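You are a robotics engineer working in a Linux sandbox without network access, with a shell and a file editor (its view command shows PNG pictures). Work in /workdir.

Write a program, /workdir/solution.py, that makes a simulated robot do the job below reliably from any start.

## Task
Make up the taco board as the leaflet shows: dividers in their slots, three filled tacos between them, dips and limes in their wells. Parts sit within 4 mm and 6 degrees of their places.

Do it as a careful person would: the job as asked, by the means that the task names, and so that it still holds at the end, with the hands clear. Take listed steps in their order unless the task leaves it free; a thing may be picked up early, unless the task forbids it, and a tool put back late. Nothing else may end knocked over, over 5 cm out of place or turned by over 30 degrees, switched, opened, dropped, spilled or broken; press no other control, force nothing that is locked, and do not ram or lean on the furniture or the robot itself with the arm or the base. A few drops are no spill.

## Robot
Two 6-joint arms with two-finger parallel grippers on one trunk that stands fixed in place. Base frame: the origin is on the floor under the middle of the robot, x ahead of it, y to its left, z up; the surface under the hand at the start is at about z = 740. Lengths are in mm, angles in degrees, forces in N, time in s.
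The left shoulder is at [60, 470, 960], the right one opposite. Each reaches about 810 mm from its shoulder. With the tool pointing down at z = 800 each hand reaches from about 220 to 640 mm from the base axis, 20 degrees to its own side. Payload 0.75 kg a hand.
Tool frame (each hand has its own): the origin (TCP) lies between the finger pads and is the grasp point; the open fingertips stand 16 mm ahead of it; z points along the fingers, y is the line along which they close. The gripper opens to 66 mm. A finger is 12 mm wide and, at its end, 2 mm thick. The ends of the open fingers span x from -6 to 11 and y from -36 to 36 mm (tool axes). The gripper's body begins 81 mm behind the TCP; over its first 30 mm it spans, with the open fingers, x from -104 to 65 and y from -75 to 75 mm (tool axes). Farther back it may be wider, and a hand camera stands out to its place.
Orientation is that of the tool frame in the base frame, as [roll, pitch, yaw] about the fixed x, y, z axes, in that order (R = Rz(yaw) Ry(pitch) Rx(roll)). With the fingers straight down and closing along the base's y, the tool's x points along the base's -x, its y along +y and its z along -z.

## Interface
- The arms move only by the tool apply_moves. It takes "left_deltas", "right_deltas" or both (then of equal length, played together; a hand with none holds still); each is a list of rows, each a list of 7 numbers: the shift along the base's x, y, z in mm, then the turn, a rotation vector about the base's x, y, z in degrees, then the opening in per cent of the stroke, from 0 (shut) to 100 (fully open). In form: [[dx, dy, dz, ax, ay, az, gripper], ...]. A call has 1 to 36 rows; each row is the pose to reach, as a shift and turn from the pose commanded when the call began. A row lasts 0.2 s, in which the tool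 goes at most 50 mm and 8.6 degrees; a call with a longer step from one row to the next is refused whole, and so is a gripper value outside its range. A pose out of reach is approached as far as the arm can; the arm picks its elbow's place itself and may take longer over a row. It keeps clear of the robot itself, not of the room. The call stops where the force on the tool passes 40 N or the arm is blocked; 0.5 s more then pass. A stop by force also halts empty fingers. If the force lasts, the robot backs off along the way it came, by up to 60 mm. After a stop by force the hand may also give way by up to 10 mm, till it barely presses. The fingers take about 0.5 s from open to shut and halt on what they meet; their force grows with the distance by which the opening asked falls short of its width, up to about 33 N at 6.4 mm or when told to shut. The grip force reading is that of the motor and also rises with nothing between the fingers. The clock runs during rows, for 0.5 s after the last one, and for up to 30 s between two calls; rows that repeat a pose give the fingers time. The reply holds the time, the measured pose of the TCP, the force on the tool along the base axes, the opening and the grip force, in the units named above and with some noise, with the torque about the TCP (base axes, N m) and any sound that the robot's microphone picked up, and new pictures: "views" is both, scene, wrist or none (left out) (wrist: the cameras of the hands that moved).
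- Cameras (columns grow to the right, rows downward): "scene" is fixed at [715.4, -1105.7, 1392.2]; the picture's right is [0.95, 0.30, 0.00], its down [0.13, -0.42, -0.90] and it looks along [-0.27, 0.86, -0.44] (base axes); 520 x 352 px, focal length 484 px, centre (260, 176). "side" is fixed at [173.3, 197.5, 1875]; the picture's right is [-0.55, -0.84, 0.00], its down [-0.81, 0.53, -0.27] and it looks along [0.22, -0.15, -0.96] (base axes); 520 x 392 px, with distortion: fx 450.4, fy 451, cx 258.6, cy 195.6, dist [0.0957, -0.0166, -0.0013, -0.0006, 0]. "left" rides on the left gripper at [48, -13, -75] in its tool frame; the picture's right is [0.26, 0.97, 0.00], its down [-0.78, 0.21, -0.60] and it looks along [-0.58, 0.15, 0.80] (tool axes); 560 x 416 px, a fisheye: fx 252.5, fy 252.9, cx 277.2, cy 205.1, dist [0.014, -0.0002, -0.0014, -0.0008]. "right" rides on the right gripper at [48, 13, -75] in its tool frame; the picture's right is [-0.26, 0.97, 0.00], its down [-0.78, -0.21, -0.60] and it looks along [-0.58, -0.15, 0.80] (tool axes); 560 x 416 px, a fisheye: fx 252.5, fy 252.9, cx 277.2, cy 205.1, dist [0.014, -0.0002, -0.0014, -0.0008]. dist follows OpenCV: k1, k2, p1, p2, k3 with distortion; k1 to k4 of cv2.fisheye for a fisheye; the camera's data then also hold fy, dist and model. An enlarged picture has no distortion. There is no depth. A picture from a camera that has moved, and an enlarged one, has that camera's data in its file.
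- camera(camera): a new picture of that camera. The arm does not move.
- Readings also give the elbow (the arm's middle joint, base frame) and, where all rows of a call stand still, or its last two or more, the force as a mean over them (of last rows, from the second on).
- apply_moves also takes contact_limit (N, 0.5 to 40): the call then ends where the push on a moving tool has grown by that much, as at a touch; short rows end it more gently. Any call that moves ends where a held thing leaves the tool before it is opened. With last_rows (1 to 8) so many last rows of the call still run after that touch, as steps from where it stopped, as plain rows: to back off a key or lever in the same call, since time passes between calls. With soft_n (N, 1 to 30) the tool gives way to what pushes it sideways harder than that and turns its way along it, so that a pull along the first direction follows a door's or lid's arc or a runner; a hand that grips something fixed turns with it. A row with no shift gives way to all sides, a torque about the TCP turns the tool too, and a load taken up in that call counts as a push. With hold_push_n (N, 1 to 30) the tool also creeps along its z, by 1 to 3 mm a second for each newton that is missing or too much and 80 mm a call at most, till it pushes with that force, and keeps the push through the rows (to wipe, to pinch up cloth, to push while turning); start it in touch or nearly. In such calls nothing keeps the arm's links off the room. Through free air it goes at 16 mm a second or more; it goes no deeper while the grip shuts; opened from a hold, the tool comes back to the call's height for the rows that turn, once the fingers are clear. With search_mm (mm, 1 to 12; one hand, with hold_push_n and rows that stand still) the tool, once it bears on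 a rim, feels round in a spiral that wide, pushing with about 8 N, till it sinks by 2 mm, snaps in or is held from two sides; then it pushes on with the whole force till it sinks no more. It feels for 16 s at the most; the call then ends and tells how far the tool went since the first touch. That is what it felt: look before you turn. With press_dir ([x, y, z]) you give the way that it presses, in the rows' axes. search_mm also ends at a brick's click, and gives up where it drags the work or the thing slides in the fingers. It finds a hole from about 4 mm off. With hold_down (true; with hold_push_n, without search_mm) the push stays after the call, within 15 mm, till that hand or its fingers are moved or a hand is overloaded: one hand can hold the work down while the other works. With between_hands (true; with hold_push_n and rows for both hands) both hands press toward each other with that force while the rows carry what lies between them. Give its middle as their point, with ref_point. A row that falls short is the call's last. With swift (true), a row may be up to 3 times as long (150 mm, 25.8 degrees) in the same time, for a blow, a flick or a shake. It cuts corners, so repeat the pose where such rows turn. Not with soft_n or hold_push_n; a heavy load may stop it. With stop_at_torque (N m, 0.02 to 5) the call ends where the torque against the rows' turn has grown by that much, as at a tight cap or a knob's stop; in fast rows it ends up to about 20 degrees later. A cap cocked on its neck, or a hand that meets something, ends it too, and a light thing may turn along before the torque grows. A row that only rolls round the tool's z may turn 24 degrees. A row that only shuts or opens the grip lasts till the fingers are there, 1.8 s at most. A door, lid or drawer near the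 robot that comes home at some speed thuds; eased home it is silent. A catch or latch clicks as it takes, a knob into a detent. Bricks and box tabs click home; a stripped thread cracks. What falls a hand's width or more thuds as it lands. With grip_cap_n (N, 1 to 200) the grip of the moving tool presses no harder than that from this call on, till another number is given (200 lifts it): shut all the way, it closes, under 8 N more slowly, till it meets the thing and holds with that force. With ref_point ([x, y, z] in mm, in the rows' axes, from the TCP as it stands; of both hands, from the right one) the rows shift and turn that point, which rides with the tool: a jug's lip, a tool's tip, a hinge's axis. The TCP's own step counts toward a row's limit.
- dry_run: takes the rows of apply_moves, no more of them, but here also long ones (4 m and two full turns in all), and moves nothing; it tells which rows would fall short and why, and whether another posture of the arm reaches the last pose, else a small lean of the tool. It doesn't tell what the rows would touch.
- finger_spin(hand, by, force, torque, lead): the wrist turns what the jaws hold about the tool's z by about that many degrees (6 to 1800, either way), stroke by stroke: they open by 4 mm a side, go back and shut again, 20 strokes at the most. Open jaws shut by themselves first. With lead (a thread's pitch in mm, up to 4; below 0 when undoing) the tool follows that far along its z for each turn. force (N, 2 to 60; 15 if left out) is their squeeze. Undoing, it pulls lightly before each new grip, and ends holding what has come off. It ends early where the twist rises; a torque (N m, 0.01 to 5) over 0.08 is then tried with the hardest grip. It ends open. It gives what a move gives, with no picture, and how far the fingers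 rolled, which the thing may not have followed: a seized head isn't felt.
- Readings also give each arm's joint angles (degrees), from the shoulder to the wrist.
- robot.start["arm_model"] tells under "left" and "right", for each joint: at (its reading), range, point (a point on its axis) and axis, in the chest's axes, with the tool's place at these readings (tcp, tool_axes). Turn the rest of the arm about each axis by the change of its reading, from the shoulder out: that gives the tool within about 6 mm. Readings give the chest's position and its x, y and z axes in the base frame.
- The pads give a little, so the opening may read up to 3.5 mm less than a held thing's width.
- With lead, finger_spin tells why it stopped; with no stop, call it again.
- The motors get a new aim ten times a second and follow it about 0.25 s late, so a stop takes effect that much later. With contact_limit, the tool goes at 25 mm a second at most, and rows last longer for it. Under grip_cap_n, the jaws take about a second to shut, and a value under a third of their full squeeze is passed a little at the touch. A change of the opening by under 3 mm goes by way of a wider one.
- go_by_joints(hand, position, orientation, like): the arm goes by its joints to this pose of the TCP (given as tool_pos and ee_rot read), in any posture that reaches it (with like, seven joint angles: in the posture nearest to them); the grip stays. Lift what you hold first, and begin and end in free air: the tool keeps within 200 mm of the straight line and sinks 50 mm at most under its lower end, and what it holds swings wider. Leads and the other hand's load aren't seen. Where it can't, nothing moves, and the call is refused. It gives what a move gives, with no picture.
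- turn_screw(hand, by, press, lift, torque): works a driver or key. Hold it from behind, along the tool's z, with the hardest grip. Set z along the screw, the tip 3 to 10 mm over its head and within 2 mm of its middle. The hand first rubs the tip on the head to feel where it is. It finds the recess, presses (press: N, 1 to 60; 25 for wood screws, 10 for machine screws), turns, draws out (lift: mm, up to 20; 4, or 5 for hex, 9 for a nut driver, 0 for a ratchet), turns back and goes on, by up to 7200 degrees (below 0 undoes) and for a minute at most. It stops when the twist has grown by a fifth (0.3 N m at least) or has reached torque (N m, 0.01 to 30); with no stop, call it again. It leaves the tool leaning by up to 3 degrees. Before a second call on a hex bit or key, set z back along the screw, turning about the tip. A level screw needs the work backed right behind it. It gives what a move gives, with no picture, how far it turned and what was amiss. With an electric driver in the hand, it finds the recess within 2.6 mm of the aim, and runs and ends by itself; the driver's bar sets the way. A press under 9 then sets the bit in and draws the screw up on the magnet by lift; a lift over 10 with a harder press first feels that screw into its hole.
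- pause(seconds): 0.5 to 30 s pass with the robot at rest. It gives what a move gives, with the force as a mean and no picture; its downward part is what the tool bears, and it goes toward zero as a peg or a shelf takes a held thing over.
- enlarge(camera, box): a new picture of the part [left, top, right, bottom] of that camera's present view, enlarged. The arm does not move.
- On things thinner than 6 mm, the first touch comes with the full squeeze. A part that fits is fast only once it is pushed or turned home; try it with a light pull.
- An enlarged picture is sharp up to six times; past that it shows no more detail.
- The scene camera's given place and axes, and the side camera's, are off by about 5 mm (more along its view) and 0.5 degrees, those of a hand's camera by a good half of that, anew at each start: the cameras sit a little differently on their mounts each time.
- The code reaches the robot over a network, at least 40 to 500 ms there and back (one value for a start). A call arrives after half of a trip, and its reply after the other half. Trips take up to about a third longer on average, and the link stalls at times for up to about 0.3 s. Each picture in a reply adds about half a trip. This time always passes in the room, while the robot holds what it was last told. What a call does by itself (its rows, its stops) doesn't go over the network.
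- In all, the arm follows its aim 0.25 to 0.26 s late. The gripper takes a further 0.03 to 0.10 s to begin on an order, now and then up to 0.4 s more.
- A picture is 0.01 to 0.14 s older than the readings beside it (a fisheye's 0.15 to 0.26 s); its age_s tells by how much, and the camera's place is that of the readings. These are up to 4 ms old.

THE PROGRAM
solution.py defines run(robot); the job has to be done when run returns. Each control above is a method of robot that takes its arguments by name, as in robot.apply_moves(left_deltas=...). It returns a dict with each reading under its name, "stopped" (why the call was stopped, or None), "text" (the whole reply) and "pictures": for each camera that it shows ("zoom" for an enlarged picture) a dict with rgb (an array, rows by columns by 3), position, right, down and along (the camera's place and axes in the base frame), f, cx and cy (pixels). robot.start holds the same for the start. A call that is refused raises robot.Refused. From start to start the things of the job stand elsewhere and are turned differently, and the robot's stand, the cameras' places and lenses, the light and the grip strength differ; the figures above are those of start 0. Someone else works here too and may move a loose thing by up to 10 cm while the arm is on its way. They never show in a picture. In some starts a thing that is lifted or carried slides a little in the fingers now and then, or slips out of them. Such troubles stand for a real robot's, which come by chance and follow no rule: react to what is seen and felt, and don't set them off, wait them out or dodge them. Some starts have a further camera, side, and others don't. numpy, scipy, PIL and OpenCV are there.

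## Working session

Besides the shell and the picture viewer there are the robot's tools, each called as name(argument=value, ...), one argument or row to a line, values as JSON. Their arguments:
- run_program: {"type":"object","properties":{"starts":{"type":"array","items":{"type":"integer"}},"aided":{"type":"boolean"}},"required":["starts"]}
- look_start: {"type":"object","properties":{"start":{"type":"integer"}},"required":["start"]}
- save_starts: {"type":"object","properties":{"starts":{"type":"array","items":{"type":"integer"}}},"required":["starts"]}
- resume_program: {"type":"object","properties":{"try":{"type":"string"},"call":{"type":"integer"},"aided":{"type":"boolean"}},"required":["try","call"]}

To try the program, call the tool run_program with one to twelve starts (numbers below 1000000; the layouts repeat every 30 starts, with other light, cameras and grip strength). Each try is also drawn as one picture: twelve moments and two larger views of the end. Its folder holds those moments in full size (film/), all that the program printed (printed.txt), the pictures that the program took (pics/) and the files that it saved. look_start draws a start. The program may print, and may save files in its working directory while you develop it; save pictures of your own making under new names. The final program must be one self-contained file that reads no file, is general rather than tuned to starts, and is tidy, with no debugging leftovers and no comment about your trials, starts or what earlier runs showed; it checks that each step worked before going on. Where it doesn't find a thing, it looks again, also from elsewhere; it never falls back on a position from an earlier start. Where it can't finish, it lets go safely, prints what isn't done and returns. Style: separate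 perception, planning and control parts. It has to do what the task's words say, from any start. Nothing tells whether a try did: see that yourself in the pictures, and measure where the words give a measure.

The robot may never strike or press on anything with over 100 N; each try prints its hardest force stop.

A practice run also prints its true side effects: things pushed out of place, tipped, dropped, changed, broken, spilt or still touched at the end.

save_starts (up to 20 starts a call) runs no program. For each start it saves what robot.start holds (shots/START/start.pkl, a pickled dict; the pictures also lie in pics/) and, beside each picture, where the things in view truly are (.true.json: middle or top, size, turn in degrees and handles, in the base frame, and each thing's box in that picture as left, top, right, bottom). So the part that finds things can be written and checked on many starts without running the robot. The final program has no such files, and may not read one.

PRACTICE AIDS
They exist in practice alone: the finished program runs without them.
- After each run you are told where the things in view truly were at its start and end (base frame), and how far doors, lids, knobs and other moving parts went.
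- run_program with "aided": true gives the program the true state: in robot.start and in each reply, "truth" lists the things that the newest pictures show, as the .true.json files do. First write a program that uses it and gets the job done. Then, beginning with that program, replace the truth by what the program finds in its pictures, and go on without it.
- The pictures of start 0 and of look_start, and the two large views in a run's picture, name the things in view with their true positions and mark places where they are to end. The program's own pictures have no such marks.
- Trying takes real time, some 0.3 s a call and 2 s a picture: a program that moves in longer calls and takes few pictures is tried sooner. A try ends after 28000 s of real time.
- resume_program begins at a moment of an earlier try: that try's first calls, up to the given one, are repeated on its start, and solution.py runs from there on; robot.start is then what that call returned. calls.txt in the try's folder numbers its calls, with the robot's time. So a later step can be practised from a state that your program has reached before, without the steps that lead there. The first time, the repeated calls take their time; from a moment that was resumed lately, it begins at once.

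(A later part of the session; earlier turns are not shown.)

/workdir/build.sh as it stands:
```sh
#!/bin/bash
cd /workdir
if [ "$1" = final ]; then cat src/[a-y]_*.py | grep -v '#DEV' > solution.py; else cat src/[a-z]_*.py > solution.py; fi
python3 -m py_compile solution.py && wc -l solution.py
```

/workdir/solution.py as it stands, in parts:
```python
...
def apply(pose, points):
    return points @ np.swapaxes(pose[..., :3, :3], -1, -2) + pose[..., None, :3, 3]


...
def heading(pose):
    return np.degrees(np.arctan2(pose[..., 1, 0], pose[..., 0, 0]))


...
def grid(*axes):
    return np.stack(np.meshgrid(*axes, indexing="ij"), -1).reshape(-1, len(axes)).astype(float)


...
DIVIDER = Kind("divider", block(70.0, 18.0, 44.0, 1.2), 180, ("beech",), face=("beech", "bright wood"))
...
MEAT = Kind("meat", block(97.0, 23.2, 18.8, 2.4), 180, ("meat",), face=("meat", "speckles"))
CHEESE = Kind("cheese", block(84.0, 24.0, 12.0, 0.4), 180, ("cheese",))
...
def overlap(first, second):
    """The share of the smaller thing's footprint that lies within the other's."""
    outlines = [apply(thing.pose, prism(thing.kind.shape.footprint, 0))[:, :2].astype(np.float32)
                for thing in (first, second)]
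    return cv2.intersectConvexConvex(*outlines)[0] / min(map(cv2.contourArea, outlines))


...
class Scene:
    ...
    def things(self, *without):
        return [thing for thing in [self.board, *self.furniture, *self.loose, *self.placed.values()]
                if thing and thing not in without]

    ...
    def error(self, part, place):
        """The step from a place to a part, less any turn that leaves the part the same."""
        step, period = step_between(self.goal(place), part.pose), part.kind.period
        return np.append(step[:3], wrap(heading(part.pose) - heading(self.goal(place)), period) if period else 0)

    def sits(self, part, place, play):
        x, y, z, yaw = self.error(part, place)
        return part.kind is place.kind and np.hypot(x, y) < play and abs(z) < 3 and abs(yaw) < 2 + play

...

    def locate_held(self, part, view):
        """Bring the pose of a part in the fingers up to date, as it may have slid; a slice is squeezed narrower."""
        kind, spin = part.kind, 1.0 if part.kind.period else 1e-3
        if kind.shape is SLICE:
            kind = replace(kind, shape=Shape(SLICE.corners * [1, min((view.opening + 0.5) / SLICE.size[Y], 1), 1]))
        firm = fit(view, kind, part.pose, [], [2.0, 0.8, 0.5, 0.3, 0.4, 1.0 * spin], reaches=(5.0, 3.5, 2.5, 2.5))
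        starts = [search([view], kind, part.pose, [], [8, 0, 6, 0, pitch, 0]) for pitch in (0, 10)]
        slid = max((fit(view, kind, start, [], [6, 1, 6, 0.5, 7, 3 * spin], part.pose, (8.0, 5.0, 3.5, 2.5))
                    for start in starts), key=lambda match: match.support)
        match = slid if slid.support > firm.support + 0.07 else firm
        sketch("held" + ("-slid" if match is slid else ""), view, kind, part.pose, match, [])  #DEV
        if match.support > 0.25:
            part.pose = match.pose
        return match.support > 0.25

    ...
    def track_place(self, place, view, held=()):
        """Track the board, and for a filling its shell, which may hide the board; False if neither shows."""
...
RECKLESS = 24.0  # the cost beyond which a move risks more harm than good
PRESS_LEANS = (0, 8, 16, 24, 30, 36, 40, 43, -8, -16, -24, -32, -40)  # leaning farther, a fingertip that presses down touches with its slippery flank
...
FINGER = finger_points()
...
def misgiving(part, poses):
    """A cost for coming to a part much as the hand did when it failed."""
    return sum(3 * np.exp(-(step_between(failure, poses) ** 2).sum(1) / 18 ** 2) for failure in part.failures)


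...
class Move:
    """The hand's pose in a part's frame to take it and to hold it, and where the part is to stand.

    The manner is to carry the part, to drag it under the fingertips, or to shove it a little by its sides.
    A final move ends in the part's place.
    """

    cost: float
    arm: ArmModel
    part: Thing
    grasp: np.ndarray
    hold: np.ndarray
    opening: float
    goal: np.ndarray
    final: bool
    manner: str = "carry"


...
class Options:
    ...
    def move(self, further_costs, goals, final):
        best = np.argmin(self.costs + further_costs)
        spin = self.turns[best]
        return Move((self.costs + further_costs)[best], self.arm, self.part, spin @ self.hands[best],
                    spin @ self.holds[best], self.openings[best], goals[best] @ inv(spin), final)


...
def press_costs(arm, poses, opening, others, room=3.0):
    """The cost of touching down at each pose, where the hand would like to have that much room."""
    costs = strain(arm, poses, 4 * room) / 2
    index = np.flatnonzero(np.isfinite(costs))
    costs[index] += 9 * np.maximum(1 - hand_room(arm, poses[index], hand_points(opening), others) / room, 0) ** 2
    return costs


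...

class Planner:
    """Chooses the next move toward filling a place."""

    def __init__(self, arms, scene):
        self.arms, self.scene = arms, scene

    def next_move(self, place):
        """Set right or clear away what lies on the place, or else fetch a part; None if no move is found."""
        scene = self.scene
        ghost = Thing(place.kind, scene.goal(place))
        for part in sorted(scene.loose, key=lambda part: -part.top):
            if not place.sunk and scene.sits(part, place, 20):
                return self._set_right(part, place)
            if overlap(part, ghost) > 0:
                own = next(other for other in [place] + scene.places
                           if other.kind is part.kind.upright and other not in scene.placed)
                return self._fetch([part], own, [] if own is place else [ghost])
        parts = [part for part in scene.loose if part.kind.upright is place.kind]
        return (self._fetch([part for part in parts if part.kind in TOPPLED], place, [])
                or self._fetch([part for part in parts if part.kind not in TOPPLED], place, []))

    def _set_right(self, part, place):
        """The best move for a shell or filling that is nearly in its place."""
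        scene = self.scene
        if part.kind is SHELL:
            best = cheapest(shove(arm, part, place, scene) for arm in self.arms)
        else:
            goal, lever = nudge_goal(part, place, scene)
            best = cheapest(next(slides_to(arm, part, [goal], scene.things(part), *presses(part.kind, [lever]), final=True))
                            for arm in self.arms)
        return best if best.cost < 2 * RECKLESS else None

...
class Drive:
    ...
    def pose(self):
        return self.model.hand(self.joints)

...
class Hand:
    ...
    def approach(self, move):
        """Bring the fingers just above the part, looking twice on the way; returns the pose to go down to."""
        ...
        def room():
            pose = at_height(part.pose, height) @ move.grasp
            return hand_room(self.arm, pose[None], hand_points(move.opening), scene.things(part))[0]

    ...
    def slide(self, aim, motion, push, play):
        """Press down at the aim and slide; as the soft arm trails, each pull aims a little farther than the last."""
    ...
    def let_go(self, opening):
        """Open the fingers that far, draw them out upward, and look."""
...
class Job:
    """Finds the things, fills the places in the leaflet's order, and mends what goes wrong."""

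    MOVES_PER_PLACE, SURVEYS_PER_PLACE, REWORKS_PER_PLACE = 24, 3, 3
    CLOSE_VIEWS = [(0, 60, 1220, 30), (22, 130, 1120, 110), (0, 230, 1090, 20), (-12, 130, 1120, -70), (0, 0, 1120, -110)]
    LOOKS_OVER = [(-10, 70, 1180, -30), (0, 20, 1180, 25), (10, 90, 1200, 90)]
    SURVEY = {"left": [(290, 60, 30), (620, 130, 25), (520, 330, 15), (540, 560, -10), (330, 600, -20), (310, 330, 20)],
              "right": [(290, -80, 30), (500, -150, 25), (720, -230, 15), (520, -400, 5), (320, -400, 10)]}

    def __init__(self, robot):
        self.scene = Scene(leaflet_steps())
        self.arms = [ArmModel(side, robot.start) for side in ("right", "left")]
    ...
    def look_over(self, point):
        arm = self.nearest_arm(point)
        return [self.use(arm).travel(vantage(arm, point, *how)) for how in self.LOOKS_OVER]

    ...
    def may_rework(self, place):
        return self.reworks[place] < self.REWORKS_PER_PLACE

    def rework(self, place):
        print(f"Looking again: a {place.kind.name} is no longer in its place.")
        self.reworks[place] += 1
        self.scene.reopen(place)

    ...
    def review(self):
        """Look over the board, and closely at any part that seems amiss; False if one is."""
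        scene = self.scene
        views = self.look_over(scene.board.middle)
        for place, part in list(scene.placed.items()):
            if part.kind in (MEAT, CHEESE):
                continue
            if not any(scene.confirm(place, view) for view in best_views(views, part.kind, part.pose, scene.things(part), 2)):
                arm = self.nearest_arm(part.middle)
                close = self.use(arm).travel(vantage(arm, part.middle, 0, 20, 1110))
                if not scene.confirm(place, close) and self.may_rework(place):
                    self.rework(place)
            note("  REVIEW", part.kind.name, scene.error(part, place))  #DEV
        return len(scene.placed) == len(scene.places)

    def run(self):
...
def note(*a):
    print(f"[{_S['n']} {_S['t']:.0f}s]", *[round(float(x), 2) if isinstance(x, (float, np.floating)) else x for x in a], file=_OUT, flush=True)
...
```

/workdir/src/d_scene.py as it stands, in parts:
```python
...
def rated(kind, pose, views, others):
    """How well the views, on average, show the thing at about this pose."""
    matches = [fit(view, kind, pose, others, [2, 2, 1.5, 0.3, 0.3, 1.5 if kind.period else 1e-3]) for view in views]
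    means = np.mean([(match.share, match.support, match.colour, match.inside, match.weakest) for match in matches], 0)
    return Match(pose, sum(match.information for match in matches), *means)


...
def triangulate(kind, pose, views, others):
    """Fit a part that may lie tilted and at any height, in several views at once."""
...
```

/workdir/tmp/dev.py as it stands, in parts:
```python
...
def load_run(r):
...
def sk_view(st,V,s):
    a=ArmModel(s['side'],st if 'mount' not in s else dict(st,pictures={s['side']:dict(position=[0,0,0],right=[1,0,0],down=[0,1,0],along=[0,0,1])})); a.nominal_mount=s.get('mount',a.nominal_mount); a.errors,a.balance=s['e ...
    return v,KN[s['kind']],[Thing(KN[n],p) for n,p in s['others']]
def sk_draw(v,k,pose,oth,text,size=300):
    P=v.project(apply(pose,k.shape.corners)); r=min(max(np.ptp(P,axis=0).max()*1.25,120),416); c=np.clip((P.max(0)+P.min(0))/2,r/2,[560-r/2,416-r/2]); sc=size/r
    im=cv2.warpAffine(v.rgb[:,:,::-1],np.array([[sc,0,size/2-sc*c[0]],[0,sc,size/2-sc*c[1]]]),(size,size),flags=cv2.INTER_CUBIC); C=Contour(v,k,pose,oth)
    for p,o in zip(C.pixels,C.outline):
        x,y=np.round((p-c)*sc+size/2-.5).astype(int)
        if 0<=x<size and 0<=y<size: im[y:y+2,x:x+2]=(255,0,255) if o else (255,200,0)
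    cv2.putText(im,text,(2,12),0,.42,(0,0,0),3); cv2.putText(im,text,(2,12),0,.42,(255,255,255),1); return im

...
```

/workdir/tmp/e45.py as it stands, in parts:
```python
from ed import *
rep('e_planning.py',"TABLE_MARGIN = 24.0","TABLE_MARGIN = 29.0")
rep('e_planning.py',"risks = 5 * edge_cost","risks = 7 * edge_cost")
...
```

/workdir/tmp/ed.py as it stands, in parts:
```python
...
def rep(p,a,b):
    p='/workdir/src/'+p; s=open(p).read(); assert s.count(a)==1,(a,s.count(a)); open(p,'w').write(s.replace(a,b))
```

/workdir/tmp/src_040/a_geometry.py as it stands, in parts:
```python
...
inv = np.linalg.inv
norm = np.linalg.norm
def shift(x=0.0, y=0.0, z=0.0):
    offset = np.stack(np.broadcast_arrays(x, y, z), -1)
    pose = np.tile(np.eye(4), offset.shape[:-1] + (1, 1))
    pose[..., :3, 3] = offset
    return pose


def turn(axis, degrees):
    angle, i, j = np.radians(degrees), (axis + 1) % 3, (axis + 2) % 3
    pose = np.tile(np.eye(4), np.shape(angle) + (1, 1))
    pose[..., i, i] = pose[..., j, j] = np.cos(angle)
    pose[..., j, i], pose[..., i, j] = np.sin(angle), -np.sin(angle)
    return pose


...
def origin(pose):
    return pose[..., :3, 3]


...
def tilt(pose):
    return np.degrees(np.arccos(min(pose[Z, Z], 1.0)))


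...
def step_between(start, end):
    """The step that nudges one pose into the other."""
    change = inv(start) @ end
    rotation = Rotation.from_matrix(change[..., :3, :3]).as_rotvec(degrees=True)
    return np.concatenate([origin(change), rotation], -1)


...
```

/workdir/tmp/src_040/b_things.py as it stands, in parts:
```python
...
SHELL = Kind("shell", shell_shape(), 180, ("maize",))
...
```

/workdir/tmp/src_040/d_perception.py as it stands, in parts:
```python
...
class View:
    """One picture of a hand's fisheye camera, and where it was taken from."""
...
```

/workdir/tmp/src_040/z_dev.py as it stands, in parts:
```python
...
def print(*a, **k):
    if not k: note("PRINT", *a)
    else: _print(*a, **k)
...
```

```bash
cd /workdir; sed -n 128,222p src/d_scene.py; cat src/f_hand.py
```

```text
def examine_fallen(kind, pose, views, others):
    """Fit a part near a standing pose, as it may have come to lean on something."""
    views, middle = best_views(views, kind, pose, (), 3), shift(z=kind.shape.size[Z] / 2)
    if len(views) < 2:
        return Match(pose)
    return max((triangulate(kind, shift(z=rise) @ pose @ middle @ turn(X, roll) @ inv(middle), views, others)
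                for rise, roll in ((8, 0), (42, 0), (8, -33), (8, 33))), key=lambda match: match.quality)


def overlap(first, second):
    """The share of the smaller thing's footprint that lies within the other's."""
    outlines = [apply(thing.pose, prism(thing.kind.shape.footprint, 0))[:, :2].astype(np.float32)
                for thing in (first, second)]
    return cv2.intersectConvexConvex(*outlines)[0] / min(map(cv2.contourArea, outlines))


def oddness(part, things):
    """How much it tells against a sighting that the part would be toppled, sunk into a tray or the board, or afloat."""
    pose, points = part.pose[None], part.kind.shape.points
    sunk = -clearance(pose, points * [1, 1, 0.4], [thing for thing in things if thing.kind in FLOORS])[0]
    return 0.06 * (part.kind in TOPPLED) + 0.008 * max(sunk - 4, 0) + 0.03 * max(clearance(pose, points, things)[0] - 5, 0)


def sightings_of(kind, count, views, known, fallen):
    """Parts of a kind that the views may show, each with its quality."""
    twins = [thing for thing in known if thing.kind.upright is kind.upright]
    poses = [pose for pose in likely_poses(kind, views, 2 * (count + len(twins)) + 7, known)
             if all(overlap(Thing(kind, pose), twin) < 0.5 for twin in twins)]
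    for (rank, pose), flip in itertools.product(enumerate(poses), kind.flips):
        flat = examine(kind, pose @ turn(Z, flip), views, known)
        if kind is SHELL and flat.support < 0.36 < flat.colour:
            flat = max((examine(kind, pose @ turn(Z, yaw), views, known) for yaw in (-22, 0, 22)), key=lambda match: match.credit)
        yield flat.credit, Thing(kind, grounded(flat.pose, known))
        if fallen and (rank < 2 or flat.quality > 0.55):
            match = examine_fallen(kind, flat.pose, views, known)
            lying = grounded(match.pose, known)
            note("  fallen", kind.name, origin(match.pose), tilt(match.pose), match.support, match.colour, "flat", flat.quality)  #DEV
            if tilt(match.pose) < (10 if kind.period else 20) and -12 < origin(match.pose)[Z] - origin(lying)[Z] < 6:
                yield match.credit - 0.04, Thing(kind, lying)
            else:
                yield match.credit - 0.07, Thing(kind, match.pose)


def detect(wanted, views, known, least, fallen=False):
    """Parts beside the known things, or fallen on to them, best first, of each kind as many as are wanted at most."""
    kinds = set(wanted) | {kind for kind in TOPPLED if fallen and kind.upright in wanted}
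    sightings = [(quality - (oddness(part, known) if fallen else 0), part) for kind in kinds
                 for quality, part in sightings_of(kind, wanted.count(kind), views, known, fallen)]
    found, wanted = [], list(wanted)
    for quality, part in sorted(sightings, key=lambda sighting: -sighting[0]):
        rivals = [other for other in known + found
                  if other.kind not in FLOORS and (not fallen or part.kind.colours[0] in other.kind.colours)]
        if part.kind.upright in wanted and quality > least and all(overlap(part, other) < 0.2 + 0.2 * fallen for other in rivals):
            wanted.remove(part.kind.upright)
            found.append(part)
            note("found", part.kind.name, origin(part.pose), heading(part.pose), tilt(part.pose), quality)  #DEV
    return found


def frame_scores(kind, frame, poses, views, margin):
    """How clearly an edge runs, and the kind's colour ends, along a four-sided frame at each pose."""
    sides = np.roll(frame, -1, 0) - frame
    outline = (frame + sides * np.linspace(0.12, 0.88, 5 if margin > 10 else 12)[:, None, None]).reshape(-1, 3)
    inward = np.resize(unit(np.roll(sides, -1, 0)), outline.shape) * margin
    total, weight = 0.0, 0.05
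    for view in views:
        material = view.material(kind.colours)
        inner, outer = (view.project(apply(poses, outline + side * inward)) for side in (1, -1))
        trust = sample(view.free, inner) * sample(view.free, outer) * norm(inner - outer, axis=2) ** 2 / margin ** 2
        score = sample(material, inner) - sample(material, outer)
        if margin < 10:
            score += np.tanh(3 * norm(sample(view.tones, inner) - sample(view.tones, outer), axis=2))
        total, weight = total + trust * score, weight + trust
    return (total / weight).mean(1)


def find_frames(kind, frame, yaws, count, views):
    """Large things that show a four-sided frame, such as a rim, by a search from coarse to fine."""
    x, y, yaw = grid(np.arange(280, 900, 25), np.arange(-700, 850, 25), yaws).T
    poses = shift(x, y, TABLE) @ turn(Z, yaw)
    scores = frame_scores(kind, frame, poses, views, 22.0)
    things = []
    while len(things) < count and scores.max() > 0.25:
        pose = poses[scores.argmax()]
        scores[norm(origin(poses) - origin(pose), axis=1) < 1.5 * kind.shape.radius] = 0
        for span, margin in ((30, 12.0), (14, 6.0), (6, 3.5)):
            x, y, yaw = grid(*[np.linspace(-span, span, 7)] * 3).T
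            near = pose @ shift(x, y) @ turn(Z, yaw / 3)
            pose = near[frame_scores(kind, frame, near, views, margin).argmax()]
        things.append(Thing(kind, pose))
    return things




class Hand:
    """The skills of one arm, guided by its camera."""

    HOPS = [(0, 0), (0, 0), (0, 1), (0, -1), (1.3, 0), (-1.3, 0), (2.5, 0.5), (-2.5, -0.5)]
    ROLL_BACK = 3.0  # a filling dropped from leaning fingers lands nearer to the wrist, by this times the lean's sine

    def __init__(self, robot, arm, scene):
        self.arm, self.drive, self.scene = arm, Drive(robot, arm), scene
        self.view = None
        self.load = self.hold = None

    def go(self, *legs, openings=None, look=False, free=True):
        drive = self.drive
        drive.follow(*legs, openings=openings, look=look, free=free)
        if drive.picture:
            self.view = View(self.arm, drive.joints, drive.opening, drive.picture)
        if self.load:
            kind, self.load.pose = self.load.kind, drive.pose @ inv(self.hold)
            if drive.lost_hold or drive.opening < 0.4 * GRIPS[kind].width:
                self.let_go(drive.opening + RELEASE_GAP)
                raise Setback(f"the {kind.name} slipped out of the fingers")
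        if free and (drive.stopped or norm(origin(drive.pose) - origin(legs[-1][-1])) > 25):
            drive.follow(straight(drive.pose, raised(self.arm, drive.pose, 25.0)))
            raise Setback(f"the {self.arm.side} arm was held up on its way")

    def travel(self, pose, look=True):
        self.go(route(self.arm, self.drive.pose, pose, hand_points(STROKE), self.scene.things(), 45.0),
                openings=[STROKE], look=look)
        return self.view

    def check(self, part, setback=Setback):
        """See that a loose part stands where it is thought to; if it doesn't, it counts as lost."""
        if not self.scene.locate(part, self.view):
            self.scene.loose.remove(part)
            raise setback(f"the {part.kind.name} is not where it was expected")

    def approach(self, move):
        """Bring the fingers just above the part, looking twice on the way; returns the pose to go down to."""
        part, drive, scene, height = move.part, self.drive, self.scene, origin(move.part.pose)[Z]

        def room():
            pose = at_height(part.pose, height) @ move.grasp
            return hand_room(self.arm, pose[None], hand_points(move.opening), scene.things(part))[0]

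        def sighted(leeway):
            expected = part.pose
            self.check(part, Shifted)
            if abs(step_between(expected, part.pose)).max() > 6 or room() < needed:
                raise Shifted(f"the {part.kind.name} stands otherwise than expected")
            part.pose = scene.as_seen(part, self.view, leeway)
            return part.pose @ move.grasp

        needed = min(room() - 2, 1.0)
        rise = shift(z=part.kind.shape.size[Z] - origin(move.grasp)[Z] + 9 + abs(move.grasp[Z, :2]) @ [11, 30])
        scene.track_around(part, self.travel(hover(part.pose @ move.grasp)))
        try:
            aim = sighted(10.0)
            needed = min(room() - 2, needed)
            drive.set_fingers(move.opening, 10.0)
            self.go(straight(drive.pose, rise @ aim), look=move.manner != "drag")
            if move.manner != "drag":
                aim = sighted(3.5)
        finally:
            part.pose = at_height(part.pose, height)
        drive.settle(rise @ aim, 1.5)
        return aim

    def squeeze(self, grip, askew):
        """Shut the fingers; if they stall, as on the table or on a part that is askew, ease them and shut them again."""
        drive = self.drive
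        drive.set_fingers(0.0, grip.force)
        if drive.opening > grip.width + 2.5:
            note("  stalled", drive.opening)  #DEV
            drive.set_fingers(drive.opening + 5)
            self.go(straight(drive.pose, shift(z=1.0 if askew else 2.5) @ drive.pose), free=False)
            drive.set_fingers(0.0, grip.force)

    def pick(self, move):
        part, drive, grip = move.part, self.drive, GRIPS[move.part.kind]
        aim, askew = self.approach(move), not np.allclose(move.grasp, move.hold)
        self.go(straight(drive.pose, aim), free=False)
        note("  at grasp", origin(drive.pose) - origin(aim), step_between(aim, drive.pose)[3:])  #DEV
        below_top = part.kind.shape.size[Z] - origin(move.grasp)[Z]
        if origin(drive.pose)[Z] < origin(aim)[Z] + max(4.5, 0.68 * below_top * (part.kind in FILLINGS)):
            self.squeeze(grip, askew)
            short = origin(inv(aim) @ drive.pose)
            note("  gripped", drive.opening, short)  #DEV
            felt = next((kind for kind in (ON_SIDE[MEAT], MEAT) if abs(drive.opening - kind.shape.size[Y]) < 2.5), None)
            if felt and part.kind in (ON_SIDE[MEAT], MEAT) and part.kind is not felt:
                part.kind = felt
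            elif grip.width - 7 < drive.opening < (move.opening if askew else grip.width + 4):
                self.scene.loose.remove(part)
                self.load, self.hold = part, move.hold @ shift(short[X], 0, short[Z])
                drive.expect_load(0.4)
                return
        self.let_go(move.opening)
        self.check(part)
        raise Setback(f"the fingers missed the {part.kind.name}")

    def slide(self, aim, motion, push, play):
        """Press down at the aim and slide; as the soft arm trails, each pull aims a little farther than the last."""
        drive = self.drive
        self.go(straight(drive.pose, aim), free=False)
        note("  touch", origin(drive.pose) - origin(aim), "way", origin(motion @ drive.pose) - origin(drive.pose), heading(motion))  #DEV
        drive.expect_load(-push)
        self.go(straight(drive.pose, at_height(drive.pose, min(origin(drive.pose)[Z], origin(aim)[Z] + 2) - 0.5)), free=False)
        end, lead = motion @ drive.pose, 0.0
        note('  pressed', origin(drive.pose) - origin(aim))  #DEV
        along = unit((origin(end) - origin(drive.pose))[:2])
        for _ in range(6):
            self.go(straight(drive.pose, at_height(shift(*lead * along) @ end, origin(drive.pose)[Z]), 6.0), free=False)
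            short = (origin(end) - origin(drive.pose))[:2] @ along
            note("  dragged", origin(drive.pose) - origin(end), origin(drive.pose)[Z] - origin(aim)[Z])  #DEV
            if drive.stopped or short < play:
                return
            lead += 0.5 * short

    def drag(self, move):
        """Slide a part that is hard to grasp to a better spot, or tip it over; a slice bears only a light touch."""
        part, aim = move.part, self.approach(move)
        motion = shift(*(Thing(part.kind, move.goal).middle - part.middle)[:2])
        self.slide(aim, motion, 2.0 if part.kind.shape is SLICE else 3.5, 5.0)
        part.kind, part.pose = part.kind.righted if part.kind in ON_SIDE.values() else part.kind, move.goal
        self.let_go(move.opening)

    def nudge(self, move, place):
        """Slide a filling to its place within the shell."""
        part, scene = move.part, self.scene
        aim = self.approach(move)
        scene.track_place(place, self.view)
        scene.track_layers(place, self.view)
        motion = nudge_goal(part, place, scene)[0] @ inv(part.pose)
        self.slide(aim, motion, 2.0, 0.6)
        way = origin(motion @ part.pose) - origin(part.pose)
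        for layer in scene.layers(place).values():
            layer.pose = shift(*GOES_ALONG[layer.kind] * way) @ layer.pose
        part.pose = motion @ part.pose
        self.let_go(move.opening)

    def shove(self, move, place):
        """Lift a shell just off the board, with all that is in it, and set it down at the goal."""
        part, drive, scene = move.part, self.drive, self.scene
        on_board = inv(scene.board.pose) @ move.goal
        contents = [(layer, inv(part.pose) @ layer.pose) for layer in scene.contents(part)]
        self.pick(move)
        scene.track_board(self.view, [part])
        goal = scene.board.pose @ on_board
        aim = shift(z=2.0) @ goal @ self.hold
        self.go(straight(drive.pose, aim, 6.0), free=False)
        drive.settle(aim, 0.7)
        self.release(goal, 8.0)
        self.check(part)
        for layer, within in contents:
            layer.pose = part.pose @ within

    def carry(self, goal):
        """Bring the load to a little above the goal, and see how it lies in the fingers."""
        drive, things = self.drive, self.scene.things()
        points = np.vstack([hand_points(drive.opening), apply(inv(self.hold), self.load.kind.shape.points[::3])])
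        overs = shift(z=np.arange(12, 90, 3)) @ goal @ self.hold
        over = overs[np.argmax(np.minimum(clearance(overs, points, things), 13))]
        lifted = shift(z=26) @ drive.pose
        self.go(straight(drive.pose, lifted), route(self.arm, lifted, over, points, things, 38.0), look=True)
        note("  carried", origin(drive.pose) - origin(over), drive.opening)  #DEV

    def check_hold(self):
        seen = self.scene.locate_held(self.load, self.view)
        self.hold = inv(self.load.pose) @ self.view.hand
        return seen

    def take_aim(self, place, spin):
        """From the latest view, the hand's pose at which to let go of the load at its place."""
        scene, kind = self.scene, self.load.kind
        if not self.check_hold():
            raise Setback(f"the {kind.name} has slid in the fingers")
        if not scene.track_place(place, self.view, [self.load]):
            raise BoardAstray("the board is not where it was")
        aim = scene.goal(place) @ spin @ self.hold
        if kind in FILLINGS:
            aim = shift(*-self.ROLL_BACK * aim[:2, Z]) @ aim
        rise = release_rise(kind, aim[None], scene.things())[0]
        if np.isinf(rise) or self.arm.slack(shift(z=rise) @ aim) < -1.5:
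            raise Setback(f"the {kind.name} can't be placed as it is held")
        return shift(z=rise if place.sunk else max(rise, 2.0)) @ aim

    def sink(self, aim):
        """Push the load down into its hole, rubbing it round if it stays up on the rim; False if it doesn't go in."""
        drive, low = self.drive, shift(z=-2.0) @ aim
        highest = origin(aim)[Z] + (2.8 if self.load.kind is DIVIDER else 4.5)
        self.go(straight(drive.pose, low), free=False)
        note("  down", origin(drive.pose) - origin(aim), step_between(aim, drive.pose)[3:])  #DEV
        if origin(drive.pose)[Z] > highest:
            loop = circle(2.0, 8) * ([7.0, 3.0] if self.load.kind is DIVIDER else 6.0)
            x, y = self.scene.board.pose[:2, :2] @ np.vstack([loop / 2, loop, [[0, 0]]]).T
            self.go(shift(x, y) @ low, free=False)
            note("  rubbed", origin(drive.pose) - origin(aim), step_between(aim, drive.pose)[3:])  #DEV
        return origin(drive.pose)[Z] <= highest

    def lower(self, place, spin):
        """Bring the load down to its place; if it stands on its hole's rim, lift it and try again."""
        drive, gap = self.drive, shift(z=WELL_DEPTH + 4.5 if place.sunk else 0.0)
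        aim = self.take_aim(place, spin)
        for hop in self.HOPS:
            near = shift(z=2.0 * (place.kind is SHELL)) @ gap @ aim
            high = shift(z=max(origin(drive.pose)[Z] - origin(near)[Z] - 5, 0)) @ near
            self.go(straight(drive.pose, high), straight(high, near), look=True)
            aim = shift(*self.scene.board.pose[:2, :2] @ hop) @ self.take_aim(place, spin)
            drive.settle(gap @ aim, 0.8)
            note("  above", origin(drive.pose) - origin(gap @ aim), step_between(aim, drive.pose)[3:], "drop", origin(aim @ inv(self.hold))[Z] - origin(self.scene.goal(place))[Z])  #DEV
            if self.sink(aim) if place.sunk else origin(drive.pose)[Z] < origin(aim)[Z] + 5.0:
                return
        raise Setback(f"the {self.load.kind.name} does not go down into its place")

    def put_in(self, place, spin):
        self.carry(self.scene.goal(place) @ spin)
        self.lower(place, spin)
        self.release(self.scene.goal(place) @ spin, RELEASE_GAP if place.kind in FILLINGS else 8.0)

    def set_down(self, goal):
        """Stand the load on a free spot; a toppled part that has had its quarter turn counts as righted."""
        part = self.load
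        self.carry(goal)
        self.check_hold()
        self.go(straight(self.drive.pose, shift(*origin(goal) - origin(part.pose)) @ self.drive.pose), free=False)
        if part.kind in TURNABLE and tilt(goal) > 80:
            change = inv(part.kind.tipped(-goal[Z, X]))
            part.kind, part.pose, goal = part.kind.righted, part.pose @ change, goal @ change
        self.release(level(part.pose, origin(goal)[Z]), 10.0)

    def release(self, pose, gap):
        part, self.load.pose = self.load, pose
        self.scene.loose.append(part)
        self.let_go(max(self.drive.opening, GRIPS[part.kind].width) + gap)

    def let_go(self, opening):
        """Open the fingers that far, draw them out upward, and look."""
        drive, self.load = self.drive, None
        before = drive.pose  #DEV
        if opening != drive.grip:
            drive.set_fingers(opening)
        note("  opened", drive.opening, origin(drive.pose) - origin(before))  #DEV
        drive.expect_load(0.0)
        up, end = shift(z=26) @ drive.pose, hover(drive.pose)
        self.go(straight(drive.pose, up), straight(up, end, 20.0), end[None], openings=[opening, opening, STROKE], look=True)

    def unload(self, goal):
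        """Stand down whatever the fingers still hold, come what may."""
        for _ in range(3):
            if self.load:
                with suppress(Setback):
                    self.set_down(goal)
        if self.load:
            self.release(grounded(self.load.pose, self.scene.things()), 10.0)

    def perform(self, move, place):
        """Carry out a move and see where the part has ended; the fingers are empty afterward in any case."""
        part, scene, source = move.part, self.scene, move.part.pose
        try:
            if move.manner == "drag":
                self.nudge(move, place) if move.final else self.drag(move)
            elif move.manner == "shove":
                self.shove(move, place)
            else:
                spin = inv(scene.goal(place)) @ move.goal
                self.pick(move)
                self.put_in(place, spin) if move.final else self.set_down(move.goal)
        finally:
            self.unload(source)
        if move.final:
            scene.track_place(place, self.view)
            if place.sunk:
                scene.check_seat(part, self.view)
        self.check(part)
        if move.final:
            scene.track_layers(place, self.view)
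```

```bash
cd /workdir; export OMP_NUM_THREADS=1; cat tmp/dev.py tmp/t47.py tmp/res.py tmp/xfill.py; sed -n 118,128p src/d_scene.py; grep -n "SHELL\b\|^MEAT\|^CHEESE\|def shell" -A1 src/b_things.py | head -40; grep -n " found" runs/040_*336/log.txt | sed -n '20,24p' | cut -c1-150
```

```text
import sys,pickle,glob,time,os; sys.path.insert(0,'/workdir/tmp')
from mont import mont
for _f in sorted(glob.glob('/workdir/src/[a-y]_*.py')): exec(compile(open(_f).read(),_f,'exec'))
np.set_printoptions(precision=2,suppress=True,linewidth=220)
NAMES={'taco board':BOARD,'taco divider':DIVIDER,'stand-up shell':SHELL,'taco meat portion':MEAT,'cheese stick':CHEESE,'tomato slice':TOMATO,'avocado slice':AVOCADO}
def true_things(tr): return [Thing(NAMES[t['name']],shift(*t['centre'][:2],t['foot_top_z'][0])@turn(Z,t['yaw']+90)) for t in tr if t['name'] in NAMES]
def draw(view,things,scale=1,crop=None,text=None,others=None,col=(255,0,255)):
    im=cv2.resize(view.rgb[:,:,::-1],None,fx=scale,fy=scale,interpolation=cv2.INTER_CUBIC)
    for t in things:
        c=Contour(view,t.kind,t.pose,[o for o in (things if others is None else others) if o is not t])
        for p,o in zip(c.pixels,c.outline):
            x,y=np.round((p+.5)*scale-.5).astype(int); im[y:y+1+(scale>1.9),x:x+1+(scale>1.9)]=col if o else (255,255,0)
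    if crop is not None:
        P,r=crop; c=(view.project(P[None])[0]*scale); im=cv2.getRectSubPix(im,(r,r),(float(round(c[0]))+.5,float(round(c[1]))+.5))
    if text: cv2.putText(im,text,(2,12),0,.42,(0,0,0),3); cv2.putText(im,text,(2,12),0,.42,(255,255,255),1)
    return im
def survey_runs():
    E=pickle.load(open('/workdir/tmp/boot.pkl','rb'))
    for f in sorted(glob.glob('runs/00[89]_*/log.pkl')):
        st,L=pickle.load(open(f,'rb')); arms={s:ArmModel(s,st) for s in('left','right')}
        for s,a in arms.items(): a.errors=np.delete(E[f,s],[6,7,8])
        yield f[14:16],st,arms,L
def mkviews(arms,L): return [View(arms[l['side']],l['joints'],l['opening'],l['picture']) for l in L]
def cal_runs(only=None):
    C=pickle.load(open('/workdir/tmp/cal2.pkl','rb'))
    for f in sorted(glob.glob('runs/00[89]_*/log.pkl')):
        name=f[14:16]
        if only and name not in only: continue
        st,L=pickle.load(open(f,'rb')); arms={s:ArmModel(s,st) for s in('left','right')}; b,E=C[name]
        for s,a in arms.items(): a.errors,a.balance=E[s]
        T=true_things(st['truth']); M=b@inv(T[0].pose)
        for t in T: t.pose=M@t.pose
        yield name,arms,T,mkviews(arms,L)
def ortho(V,z=750,pitch=1.5):
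    xs, ys = np.arange(950,130,-pitch), np.arange(900,-860,-pitch); P=grid(xs,ys,[z]).reshape(len(xs),len(ys),3); tot=0;w=1e-12
    for v in V:
        p=v.project(P); t=sample(v.free,p)*((v.eye[Z]-z)/norm(v.eye-P,axis=2))**20; tot=tot+t[...,None]*sample(v.rgb,p)*v.arm.balance; w=w+t
    return np.clip(tot/w[...,None],0,255).astype(np.uint8)[:,:,::-1].copy(),lambda p:np.round(np.stack([(900-p[...,1])/pitch,(950-p[...,0])/pitch],-1)).astype(np.int32)
class Zoom(View):
    def __init__(self,p):
        self.p=p; View.__init__(self,None,None,66,dict(p,dist=[0,0,0,0]))
    def refresh(self):
        p=self.p; c=shift(*p['position']); u,_,v=np.linalg.svd(np.transpose([p['right'],p['down'],p['along']])); c[:3,:3]=u@v
        self.camera=c; self.eye=origin(c); self.cells=(self.rgb//6).astype(np.int32)@np.int32([43*43,43,1]); self.free=cv2.erode(np.ones(self.rgb.shape[:2],np.float32),np.ones((7,7)),borderValue=0)
    def project(self,P):
        l=(P-self.eye)@self.camera[:3,:3]; return l[...,:2]/np.maximum(l[...,2:],1)*self.focal+self.centre
    def ground(self,u,v,z):
        d=self.camera[:3,:3]@np.r_[(np.array([u,v])-self.centre)/self.focal,1]; return self.eye+d*(z-self.eye[2])/d[2]
KN={k.name:k for k in(BOARD,TRAY,BINS,WALL,BEAM,ARM_FOOT,LEAFLET,DIVIDER,SHELL,MEAT,CHEESE,TOMATO,AVOCADO,LIME,CREAM,SALSA,*TOPPLED)}
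def furn(name): return [Thing(KN[n],p) for n,p in pickle.load(open('/workdir/tmp/furn.pkl','rb'))[name]]
import json
def layout_truth(n):
    R={}
    for f in glob.glob(f'/workdir/shots/{n}/pics/*.true.json'):
        for t in json.load(open(f))['things']: R[t['name'],tuple(t['centre'])]=t
    return list(R.values())
def note(*a): pass
def sketch(*a): pass
def load_run(r):
    f=open(glob.glob(f'/workdir/runs/{r}*/views.pkl')[0],'rb'); st=pickle.load(f); V={}; S={}
    try:
        while True:
            d=pickle.load(f)
            if d['tag']=='view': V[d['n']]=d
            elif d['tag']=='state': st.setdefault('states',{})[d['n']]=d
            else: S[d['k']]=d
    except (EOFError,pickle.UnpicklingError): pass
    return st,V,S
def sk_view(st,V,s):
    a=ArmModel(s['side'],st if 'mount' not in s else dict(st,pictures={s['side']:dict(position=[0,0,0],right=[1,0,0],down=[0,1,0],along=[0,0,1])})); a.nominal_mount=s.get('mount',a.nominal_mount); a.errors,a.balance=s['errors'],s['balance']; d=V[s['n']]; v=View(a,d['joints'],d['opening'],d['picture']); v.truth=d['truth']
    return v,KN[s['kind']],[Thing(KN[n],p) for n,p in s['others']]
def sk_draw(v,k,pose,oth,text,size=300):
    P=v.project(apply(pose,k.shape.corners)); r=min(max(np.ptp(P,axis=0).max()*1.25,120),416); c=np.clip((P.max(0)+P.min(0))/2,r/2,[560-r/2,416-r/2]); sc=size/r
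    im=cv2.warpAffine(v.rgb[:,:,::-1],np.array([[sc,0,size/2-sc*c[0]],[0,sc,size/2-sc*c[1]]]),(size,size),flags=cv2.INTER_CUBIC); C=Contour(v,k,pose,oth)
    for p,o in zip(C.pixels,C.outline):
        x,y=np.round((p-c)*sc+size/2-.5).astype(int)
        if 0<=x<size and 0<=y<size: im[y:y+2,x:x+2]=(255,0,255) if o else (255,200,0)
    cv2.putText(im,text,(2,12),0,.42,(0,0,0),3); cv2.putText(im,text,(2,12),0,.42,(255,255,255),1); return im

def state_scene(st,n):
    s=st['states'][max(k for k in st['states'] if k<=n)]; arms=[]
    for side in('right','left'):
        a=ArmModel(side,dict(st,pictures={side:dict(position=[0,0,0],right=[1,0,0],down=[0,1,0],along=[0,0,1])})); a.errors,a.balance,a.nominal_mount,_=s['arms'][side]; arms.append(a)
    sc=Scene(leaflet_steps()); T=lambda ts:[Thing(KN[k],p,f) for k,p,f in ts]
    sc.set_board(s['home']); sc.board.pose,sc.bare,sc.furniture,sc.loose=s['board'],s['bare'],T(s['furniture']),T(s['loose']); sc.placed={sc.places[i]:Thing(sc.places[i].kind,p) for i,p in s['placed'].items()}
    return arms,sc
def save_state(j): pass
from dev import *
for a in sys.argv[1:]:
    r,n=a.split(':'); st,V,S=load_run(r); arms,sc=state_scene(st,int(n)); t=time.time(); m=Planner(arms,sc).next_move(sc.due()[0])
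    print(a,round(time.time()-t,1),*([m.part.kind.name,m.arm.side,m.manner,round(m.cost,1),origin(m.part.pose)[:2].round(),origin(m.goal)[:2].round(),Rotation.from_matrix(m.grasp[:3,:3]).as_euler("ZXY",True).round(),origin(m.grasp),overhang(origin(np.array([m.part.pose,m.part.pose@m.grasp,m.goal])),sc.things()).round()] if m else [None]),flush=True)
from dev import *
import base64
st,V,S=load_run(sys.argv[1]); n=max(k for k in st['states'] if k<=int(sys.argv[2])); os.system('./build.sh')
s=open('solution.py').read().replace('_STATE = None','_STATE = %r'%base64.b64encode(pickle.dumps(st['states'][n]))); open('solution.py','w').write(s); print('resume at call',n)

def _xrun(job):
    job.get_bearings(); job.fill(job.scene.due()[0]); job.park()
Job.run = _xrun
def triangulate(kind, pose, views, others):
    """Fit a part that may lie tilted and at any height, in several views at once."""
    for span in (14, 10, 6):
        pose = search(views, kind, pose, others, [span, span, span, 0, 0, 0])
        pose = search(views, kind, pose, others, [0, 0, 0, span, span, span * bool(kind.period)])
    for _ in range(4):
        matches = [fit(view, kind, pose, others, [6, 6, 6, 8, 6, 6], reaches=(4.0, 2.5)) for view in views]
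        pull = sum(match.information @ step_between(pose, match.pose) for match in matches)
        pose = nudged(pose, np.linalg.solve(sum(match.information for match in matches) + 0.01 * np.eye(6), pull))
    return rated(kind, pose, views, others) if tilt(pose) < 52 else Match(pose)

77:def shell_shape(length=128.0, foot=36.2, mouth=51.5, height=63.0, wall=2.1):
78-    """An oval sheet, folded into a flat floor and two leaning sides."""
--
145:SHELL = Kind("shell", shell_shape(), 180, ("maize",))
146:MEAT = Kind("meat", block(97.0, 23.2, 18.8, 2.4), 180, ("meat",), face=("meat", "speckles"))
147:CHEESE = Kind("cheese", block(84.0, 24.0, 12.0, 0.4), 180, ("cheese",))
148-TOMATO = Kind("tomato slice", SLICE, 360, ("red",))
--
205:            step([SHELL] * 3, tacos, 0.0),
206-            step([MEAT] * 3, tacos, 2.9),
22:[25 115s] found divider [349.5 447.1 744. ] -0.43 0.0 0.95
239:[149 561s] found lime [ 380.9 -397.   740. ] -0.0 0.0 1.28
240:[149 561s] found tomato slice [276.9 229.9 740. ] -162.43 0.0 1.25
241:[149 561s] found cheese [ 426.5 -189.3  744. ] -0.36 0.0 1.25
242:[149 561s] found tomato slice [ 325.7 -186.4  744. ] 0.63 0.0 1.22
```

```bash
cd /workdir; export OMP_NUM_THREADS=1; grep -n "found\|fallen" runs/040_*336/log.txt | grep "^[0-9]*:\[12" | cut -c1-140; cat > tmp/t60.py <<'E'
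from dev import *
st,V,S=load_run('040_*336')
print([k for k in V if 120<k<135])
s=S[101]; v0,k,oth=sk_view(st,V,s); a=v0.arm
print([(o.kind.name,origin(o.pose).round(),round(tilt(o.pose))) for o in oth if norm(origin(o.pose)[:2]-[490,110])<70])
views=[View(a,V[n]['joints'],V[n]['opening'],V[n]['picture']) for n in (127,128,129,132)]
print(s.keys())
p0=s['before'] if 'before' in s else s['pose']
ims=[]
for roll in (-25,25):
    t=time.time(); piv=shift(y=-18*np.sign(roll))
    m=triangulate(SHELL,p0@piv@turn(X,roll)@inv(piv),views,oth)
    print(roll,step_between(p0,m.pose),tilt(m.pose),m.support,m.quality,time.time()-t)
    ims+=[sk_draw(v,SHELL,m.pose,oth,'') for v in views]
print(rated(SHELL,p0,views,oth).support)
cv2.imwrite('tmp/a.png',np.vstack([np.hstack(ims[:4]),np.hstack(ims[4:])]))
E
python3 tmp/t60.py; grep -n "convincing\|def quality\|def credit" -A2 src/d_perception.py
```

```text
[122, 123, 124, 125, 127, 128, 129, 130, 131, 132, 133, 134]
[('board', array([450., 151., 740.]), 0), ('meat', array([502., 116., 768.]), 0), ('divider', array([483., 162., 754.]), 0), ('divider', array([485.,  77., 755.]), 0)]
dict_keys(['k', 'n', 'tag', 'side', 'mount', 'errors', 'balance', 'kind', 'expected', 'pose', 'support', 'others'])
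-25 [ -0.98 -14.1    5.55 -25.09  -4.29  -3.6 ] 25.49960615561966 0.3917285183397327 0.7378713862923179 2.0698859691619873
25 [-0.86 -7.6  -4.16 22.83  4.42  0.32] 23.211262269119473 0.2253643196372442 0.19518379534763622 2.5022315979003906
0.21642562732965728
241:    def quality(self):
242-        return self.support + 0.7 * self.colour
243-
--
245:    def credit(self):
246-        """The quality for a thing that isn't expected here, and so has to show for the most part and on all sides."""
247-        return self.quality - 1.5 * max(0.55 - self.share, 0) - 1.5 * max(0.24 - self.weakest, 0)
--
250:    def convincing(self):
251-        """Enough for a thing that is expected here; with clear edges, its colour need not stand out."""
252-        return (self.share > 0.2 and self.weakest > 0.12
```

View /workdir/tmp/a.png

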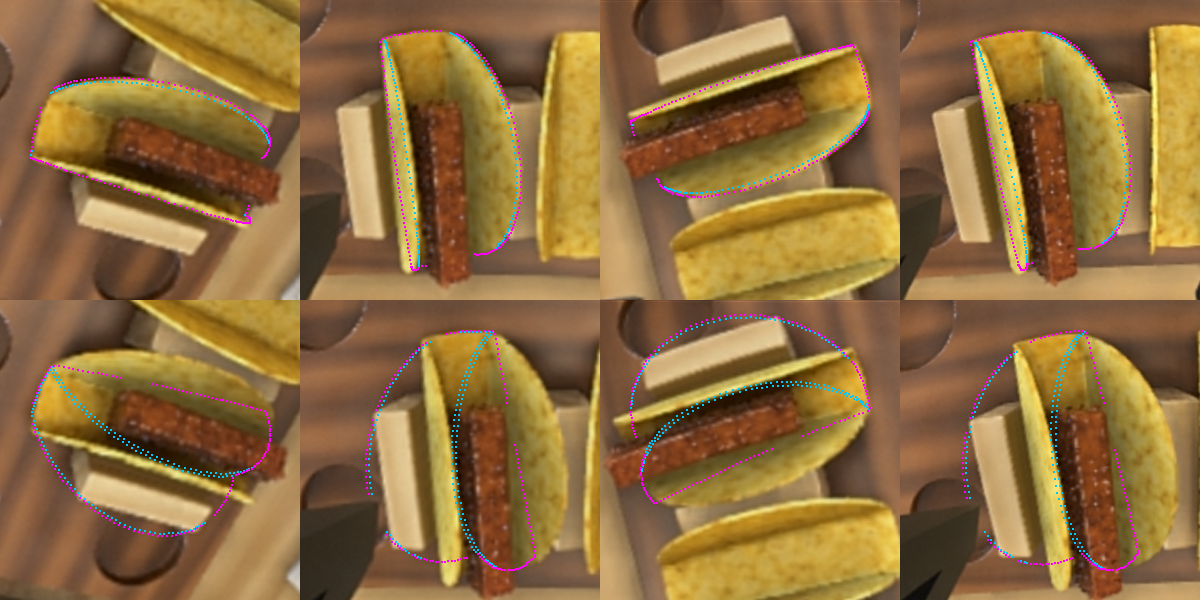

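```bash
cd /workdir/tmp; export OMP_NUM_THREADS=1; cat > e70.py <<'E'
from ed import *
rep('e_planning','''class Planner:''','''def prod(arm, part, place, scene):
    """The best push with the flank of the shut fingers: inside a shell that has rolled aside, or on a filling's end."""
    size, (x, _, _, yaw) = part.kind.shape.size, scene.error(part, place)
    twist, lean = grid((0, 180), PRESS_LEANS).T
    hands = shift(z=size[Z] - 10) @ turn(Z, twist) @ turn(Y, -lean)
    if part.kind is SHELL:
        goal = shift(*origin(scene.goal(place))) @ turn(Z, heading(part.pose) - yaw)
        mouth = origin(inv(goal) @ part.pose @ shift(z=size[Z]))
        starts, holds = goal @ shift(*mouth[:2]) @ hands, shift(mouth[X], 18 * np.sign(part.pose[Z, Y])) @ hands
    else:
        goal = shift(*-x * scene.board.pose[:2, X]) @ part.pose
        way, finger = np.sign(origin(inv(part.pose) @ goal)[X]), apply(hands, FINGER)
        flank = np.where(finger[..., Z] < size[Z] + 1, way * finger[..., X], 0).max(1)
        holds = shift(-way * (size[X] / 2 + flank), origin(inv(goal) @ scene.goal(place))[Y]) @ hands
        starts = part.pose @ shift(-5 * way) @ holds
    costs = (lean / 35) ** 2 + misgiving(part, starts) + sum(
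        press_costs(arm, poses, 0.0, scene.things(part)) for poses in (starts, goal @ holds))
    best = costs.argmin()
    return Move(costs[best], arm, part, inv(part.pose) @ starts[best], holds[best], 0.0, goal, True, "prod")


class Planner:''')
rep('e_planning','''            if not place.sunk and scene.sits(part, place, 20):
''','''            if part.kind is place.kind and overlap(part, ghost) > 0.5 and (move := self._prod(part, place)):
                return move
            if not place.sunk and scene.sits(part, place, 20):
''')
rep('e_planning','''    def _set_right(self, part, place):''','''    def _prod(self, part, place):
        """The best push, if any, for a shell that has rolled aside or for meat that lies well off along its shell."""
        scene = self.scene
        rolled = part.kind is SHELL and tilt(part.pose) > 10
        astray = part.kind is MEAT and scene.sits(part, place, 40) and abs(scene.error(part, place)[X]) > 6
        moves = [prod(arm, part, place, scene) for arm in self.arms if rolled or astray]
        return min((move for move in moves if move.cost < RECKLESS / 2), key=lambda move: move.cost, default=None)

    def _set_right(self, part, place):''')
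rep('e_planning','''    The manner is to carry the part, to drag it under the fingertips, or to shove it a little by its sides.''','''    The manner is to carry the part, to drag it under the fingertips, to prod it, or to shove it a little by its sides.''')
rep('f_hand','''        needed = min(room() - 2, 1.0)
''','''        needed, grasping = min(room() - 2, 1.0), move.manner in ("carry", "shove")
''')
rep('f_hand','''look=move.manner != "drag")
            if move.manner != "drag":''','''look=grasping)
            if grasping:''')
rep('f_hand','''    def shove(self, move, place):''','''    def prod(self, move, place):
        """Push a part to the goal without bearing down on it, so that what lies under it stays."""
        scene = self.scene
        on_board = inv(scene.board.pose) @ move.goal
        aim = self.approach(move)
        scene.track_place(place, self.view)
        goal = scene.board.pose @ on_board
        self.slide(aim, shift(*(origin(goal @ move.hold) - origin(aim))[:2]), 0.0, 0.6)
        move.part.pose = goal
        self.let_go(move.opening)

    def shove(self, move, place):''')
rep('f_hand','''            elif move.manner == "shove":''','''            elif move.manner == "prod":
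                self.prod(move, place)
            elif move.manner == "shove":''')
rep('d_scene','''    def locate_held(self, part, view):''','''    def check_roll(self, place, views):
        """See whether a shell has rolled over against a divider, as it may when something falls on it."""
        shell, goal = self.placed[place], self.goal(place)
        others = self.things(shell)
        best = max((triangulate(SHELL, goal @ shift(0, 0.4 * roll, 6) @ turn(X, roll), views, others) for roll in (-25, 25)),
                   key=lambda match: match.quality)
        note("  roll", step_between(goal, best.pose), best.support, rated(SHELL, shell.pose, views, others).support)  #DEV
        if tilt(best.pose) > 10 and best.support > rated(SHELL, shell.pose, views, others).support + 0.08:
            shell.pose = best.pose

    def locate_held(self, part, view):''')
rep('g_job','''        """Look over the board, and closely at any part that seems amiss; False if one is."""
        scene = self.scene
        views = self.look_over(scene.board.middle)
        for place, part in list(scene.placed.items()):
            if part.kind in (MEAT, CHEESE):
                continue''','''        """Look over the board, and closely at any part that seems amiss; False if one is.

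        The dividers are judged only with the shells in order, as these hide them and may press them aside.
        """
        scene, shells_stand = self.scene, True
        views = self.look_over(scene.board.middle)
        for place, part in sorted(scene.placed.items(), key=lambda entry: entry[0].kind is not SHELL):
            if part.kind in (MEAT, CHEESE) or part.kind is DIVIDER and not shells_stand:
                continue''')
rep('g_job','''and self.may_rework(place):
                    self.rework(place)''','''and self.may_rework(place):
                    if part.kind is SHELL:
                        shells_stand = False
                        scene.check_roll(place, views + [close])
                    self.rework(place)''')
rep('g_job','REWORKS_PER_PLACE = 24, 3, 3','REWORKS_PER_PLACE = 24, 3, 5')
E
cat ed.py | head -20; python3 e70.py; cd ..; python3 tmp/t47.py '040_*348:198'; python3 tmp/res.py '040_*348' 198; cat tmp/xfill.py >> solution.py
```

```text
def sub(p,a,b,new):
    p='/workdir/src/'+p; s=open(p).read(); i=s.index(a); j=s.index(b,i+1) if b else len(s); open(p,'w').write(s[:i]+new+s[j:])
def rep(p,a,b):
    p='/workdir/src/'+p; s=open(p).read(); assert s.count(a)==1,(a,s.count(a)); open(p,'w').write(s.replace(a,b))
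040_*348:198 0.1 meat left drag 0.3 [483.  63.] [498.  64.] [-0.  0. -8.] [ 6.34  0.   20.89] [-218. -224. -233.]
2434 solution.py
resume at call 198
Traceback (most recent call last):
  File "/workdir/tmp/e70.py", line 2, in <module>
    rep('e_planning','''class Planner:''','''def prod(arm, part, place, scene):
    ~~~^^^^^^^^^^^^^^^^^^^^^^^^^^^^^^^^^^^^^^^^^^^^^^^^^^^^^^^^^^^^^^^^^^^^^^^^
        """The best push with the flank of the shut fingers: inside a shell that has rolled aside, or on a filling's end."""
        ^^^^^^^^^^^^^^^^^^^^^^^^^^^^^^^^^^^^^^^^^^^^^^^^^^^^^^^^^^^^^^^^^^^^^^^^^^^^^^^^^^^^^^^^^^^^^^^^^^^^^^^^^^^^^^^^^^^^
    ...<18 lines>...
    
    
    class Planner:''')
    ^^^^^^^^^^^^^^^^^^
  File "/workdir/tmp/ed.py", line 4, in rep
    p='/workdir/src/'+p; s=open(p).read(); assert s.count(a)==1,(a,s.count(a)); open(p,'w').write(s.replace(a,b))
                           ~~~~^^^
FileNotFoundError: [Errno 2] No such file or directory: '/workdir/src/e_planning'
```

```bash
cd /workdir/tmp; export OMP_NUM_THREADS=1; sed -i -E "s/^rep\('([a-z]_[a-z]+)',/rep('\1.py',/" e70.py; python3 e70.py; cd ..; python3 tmp/t47.py '040_*348:198'; python3 tmp/res.py '040_*348' 198; cat tmp/xfill.py >> solution.py
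```

```text
040_*348:198 0.0 meat left prod 0.1 [483.  63.] [498.  63.] [ 0.  0. -0.] [-62.38   0.95   8.8 ] [-218. -155. -233.]
2494 solution.py
resume at call 198
```

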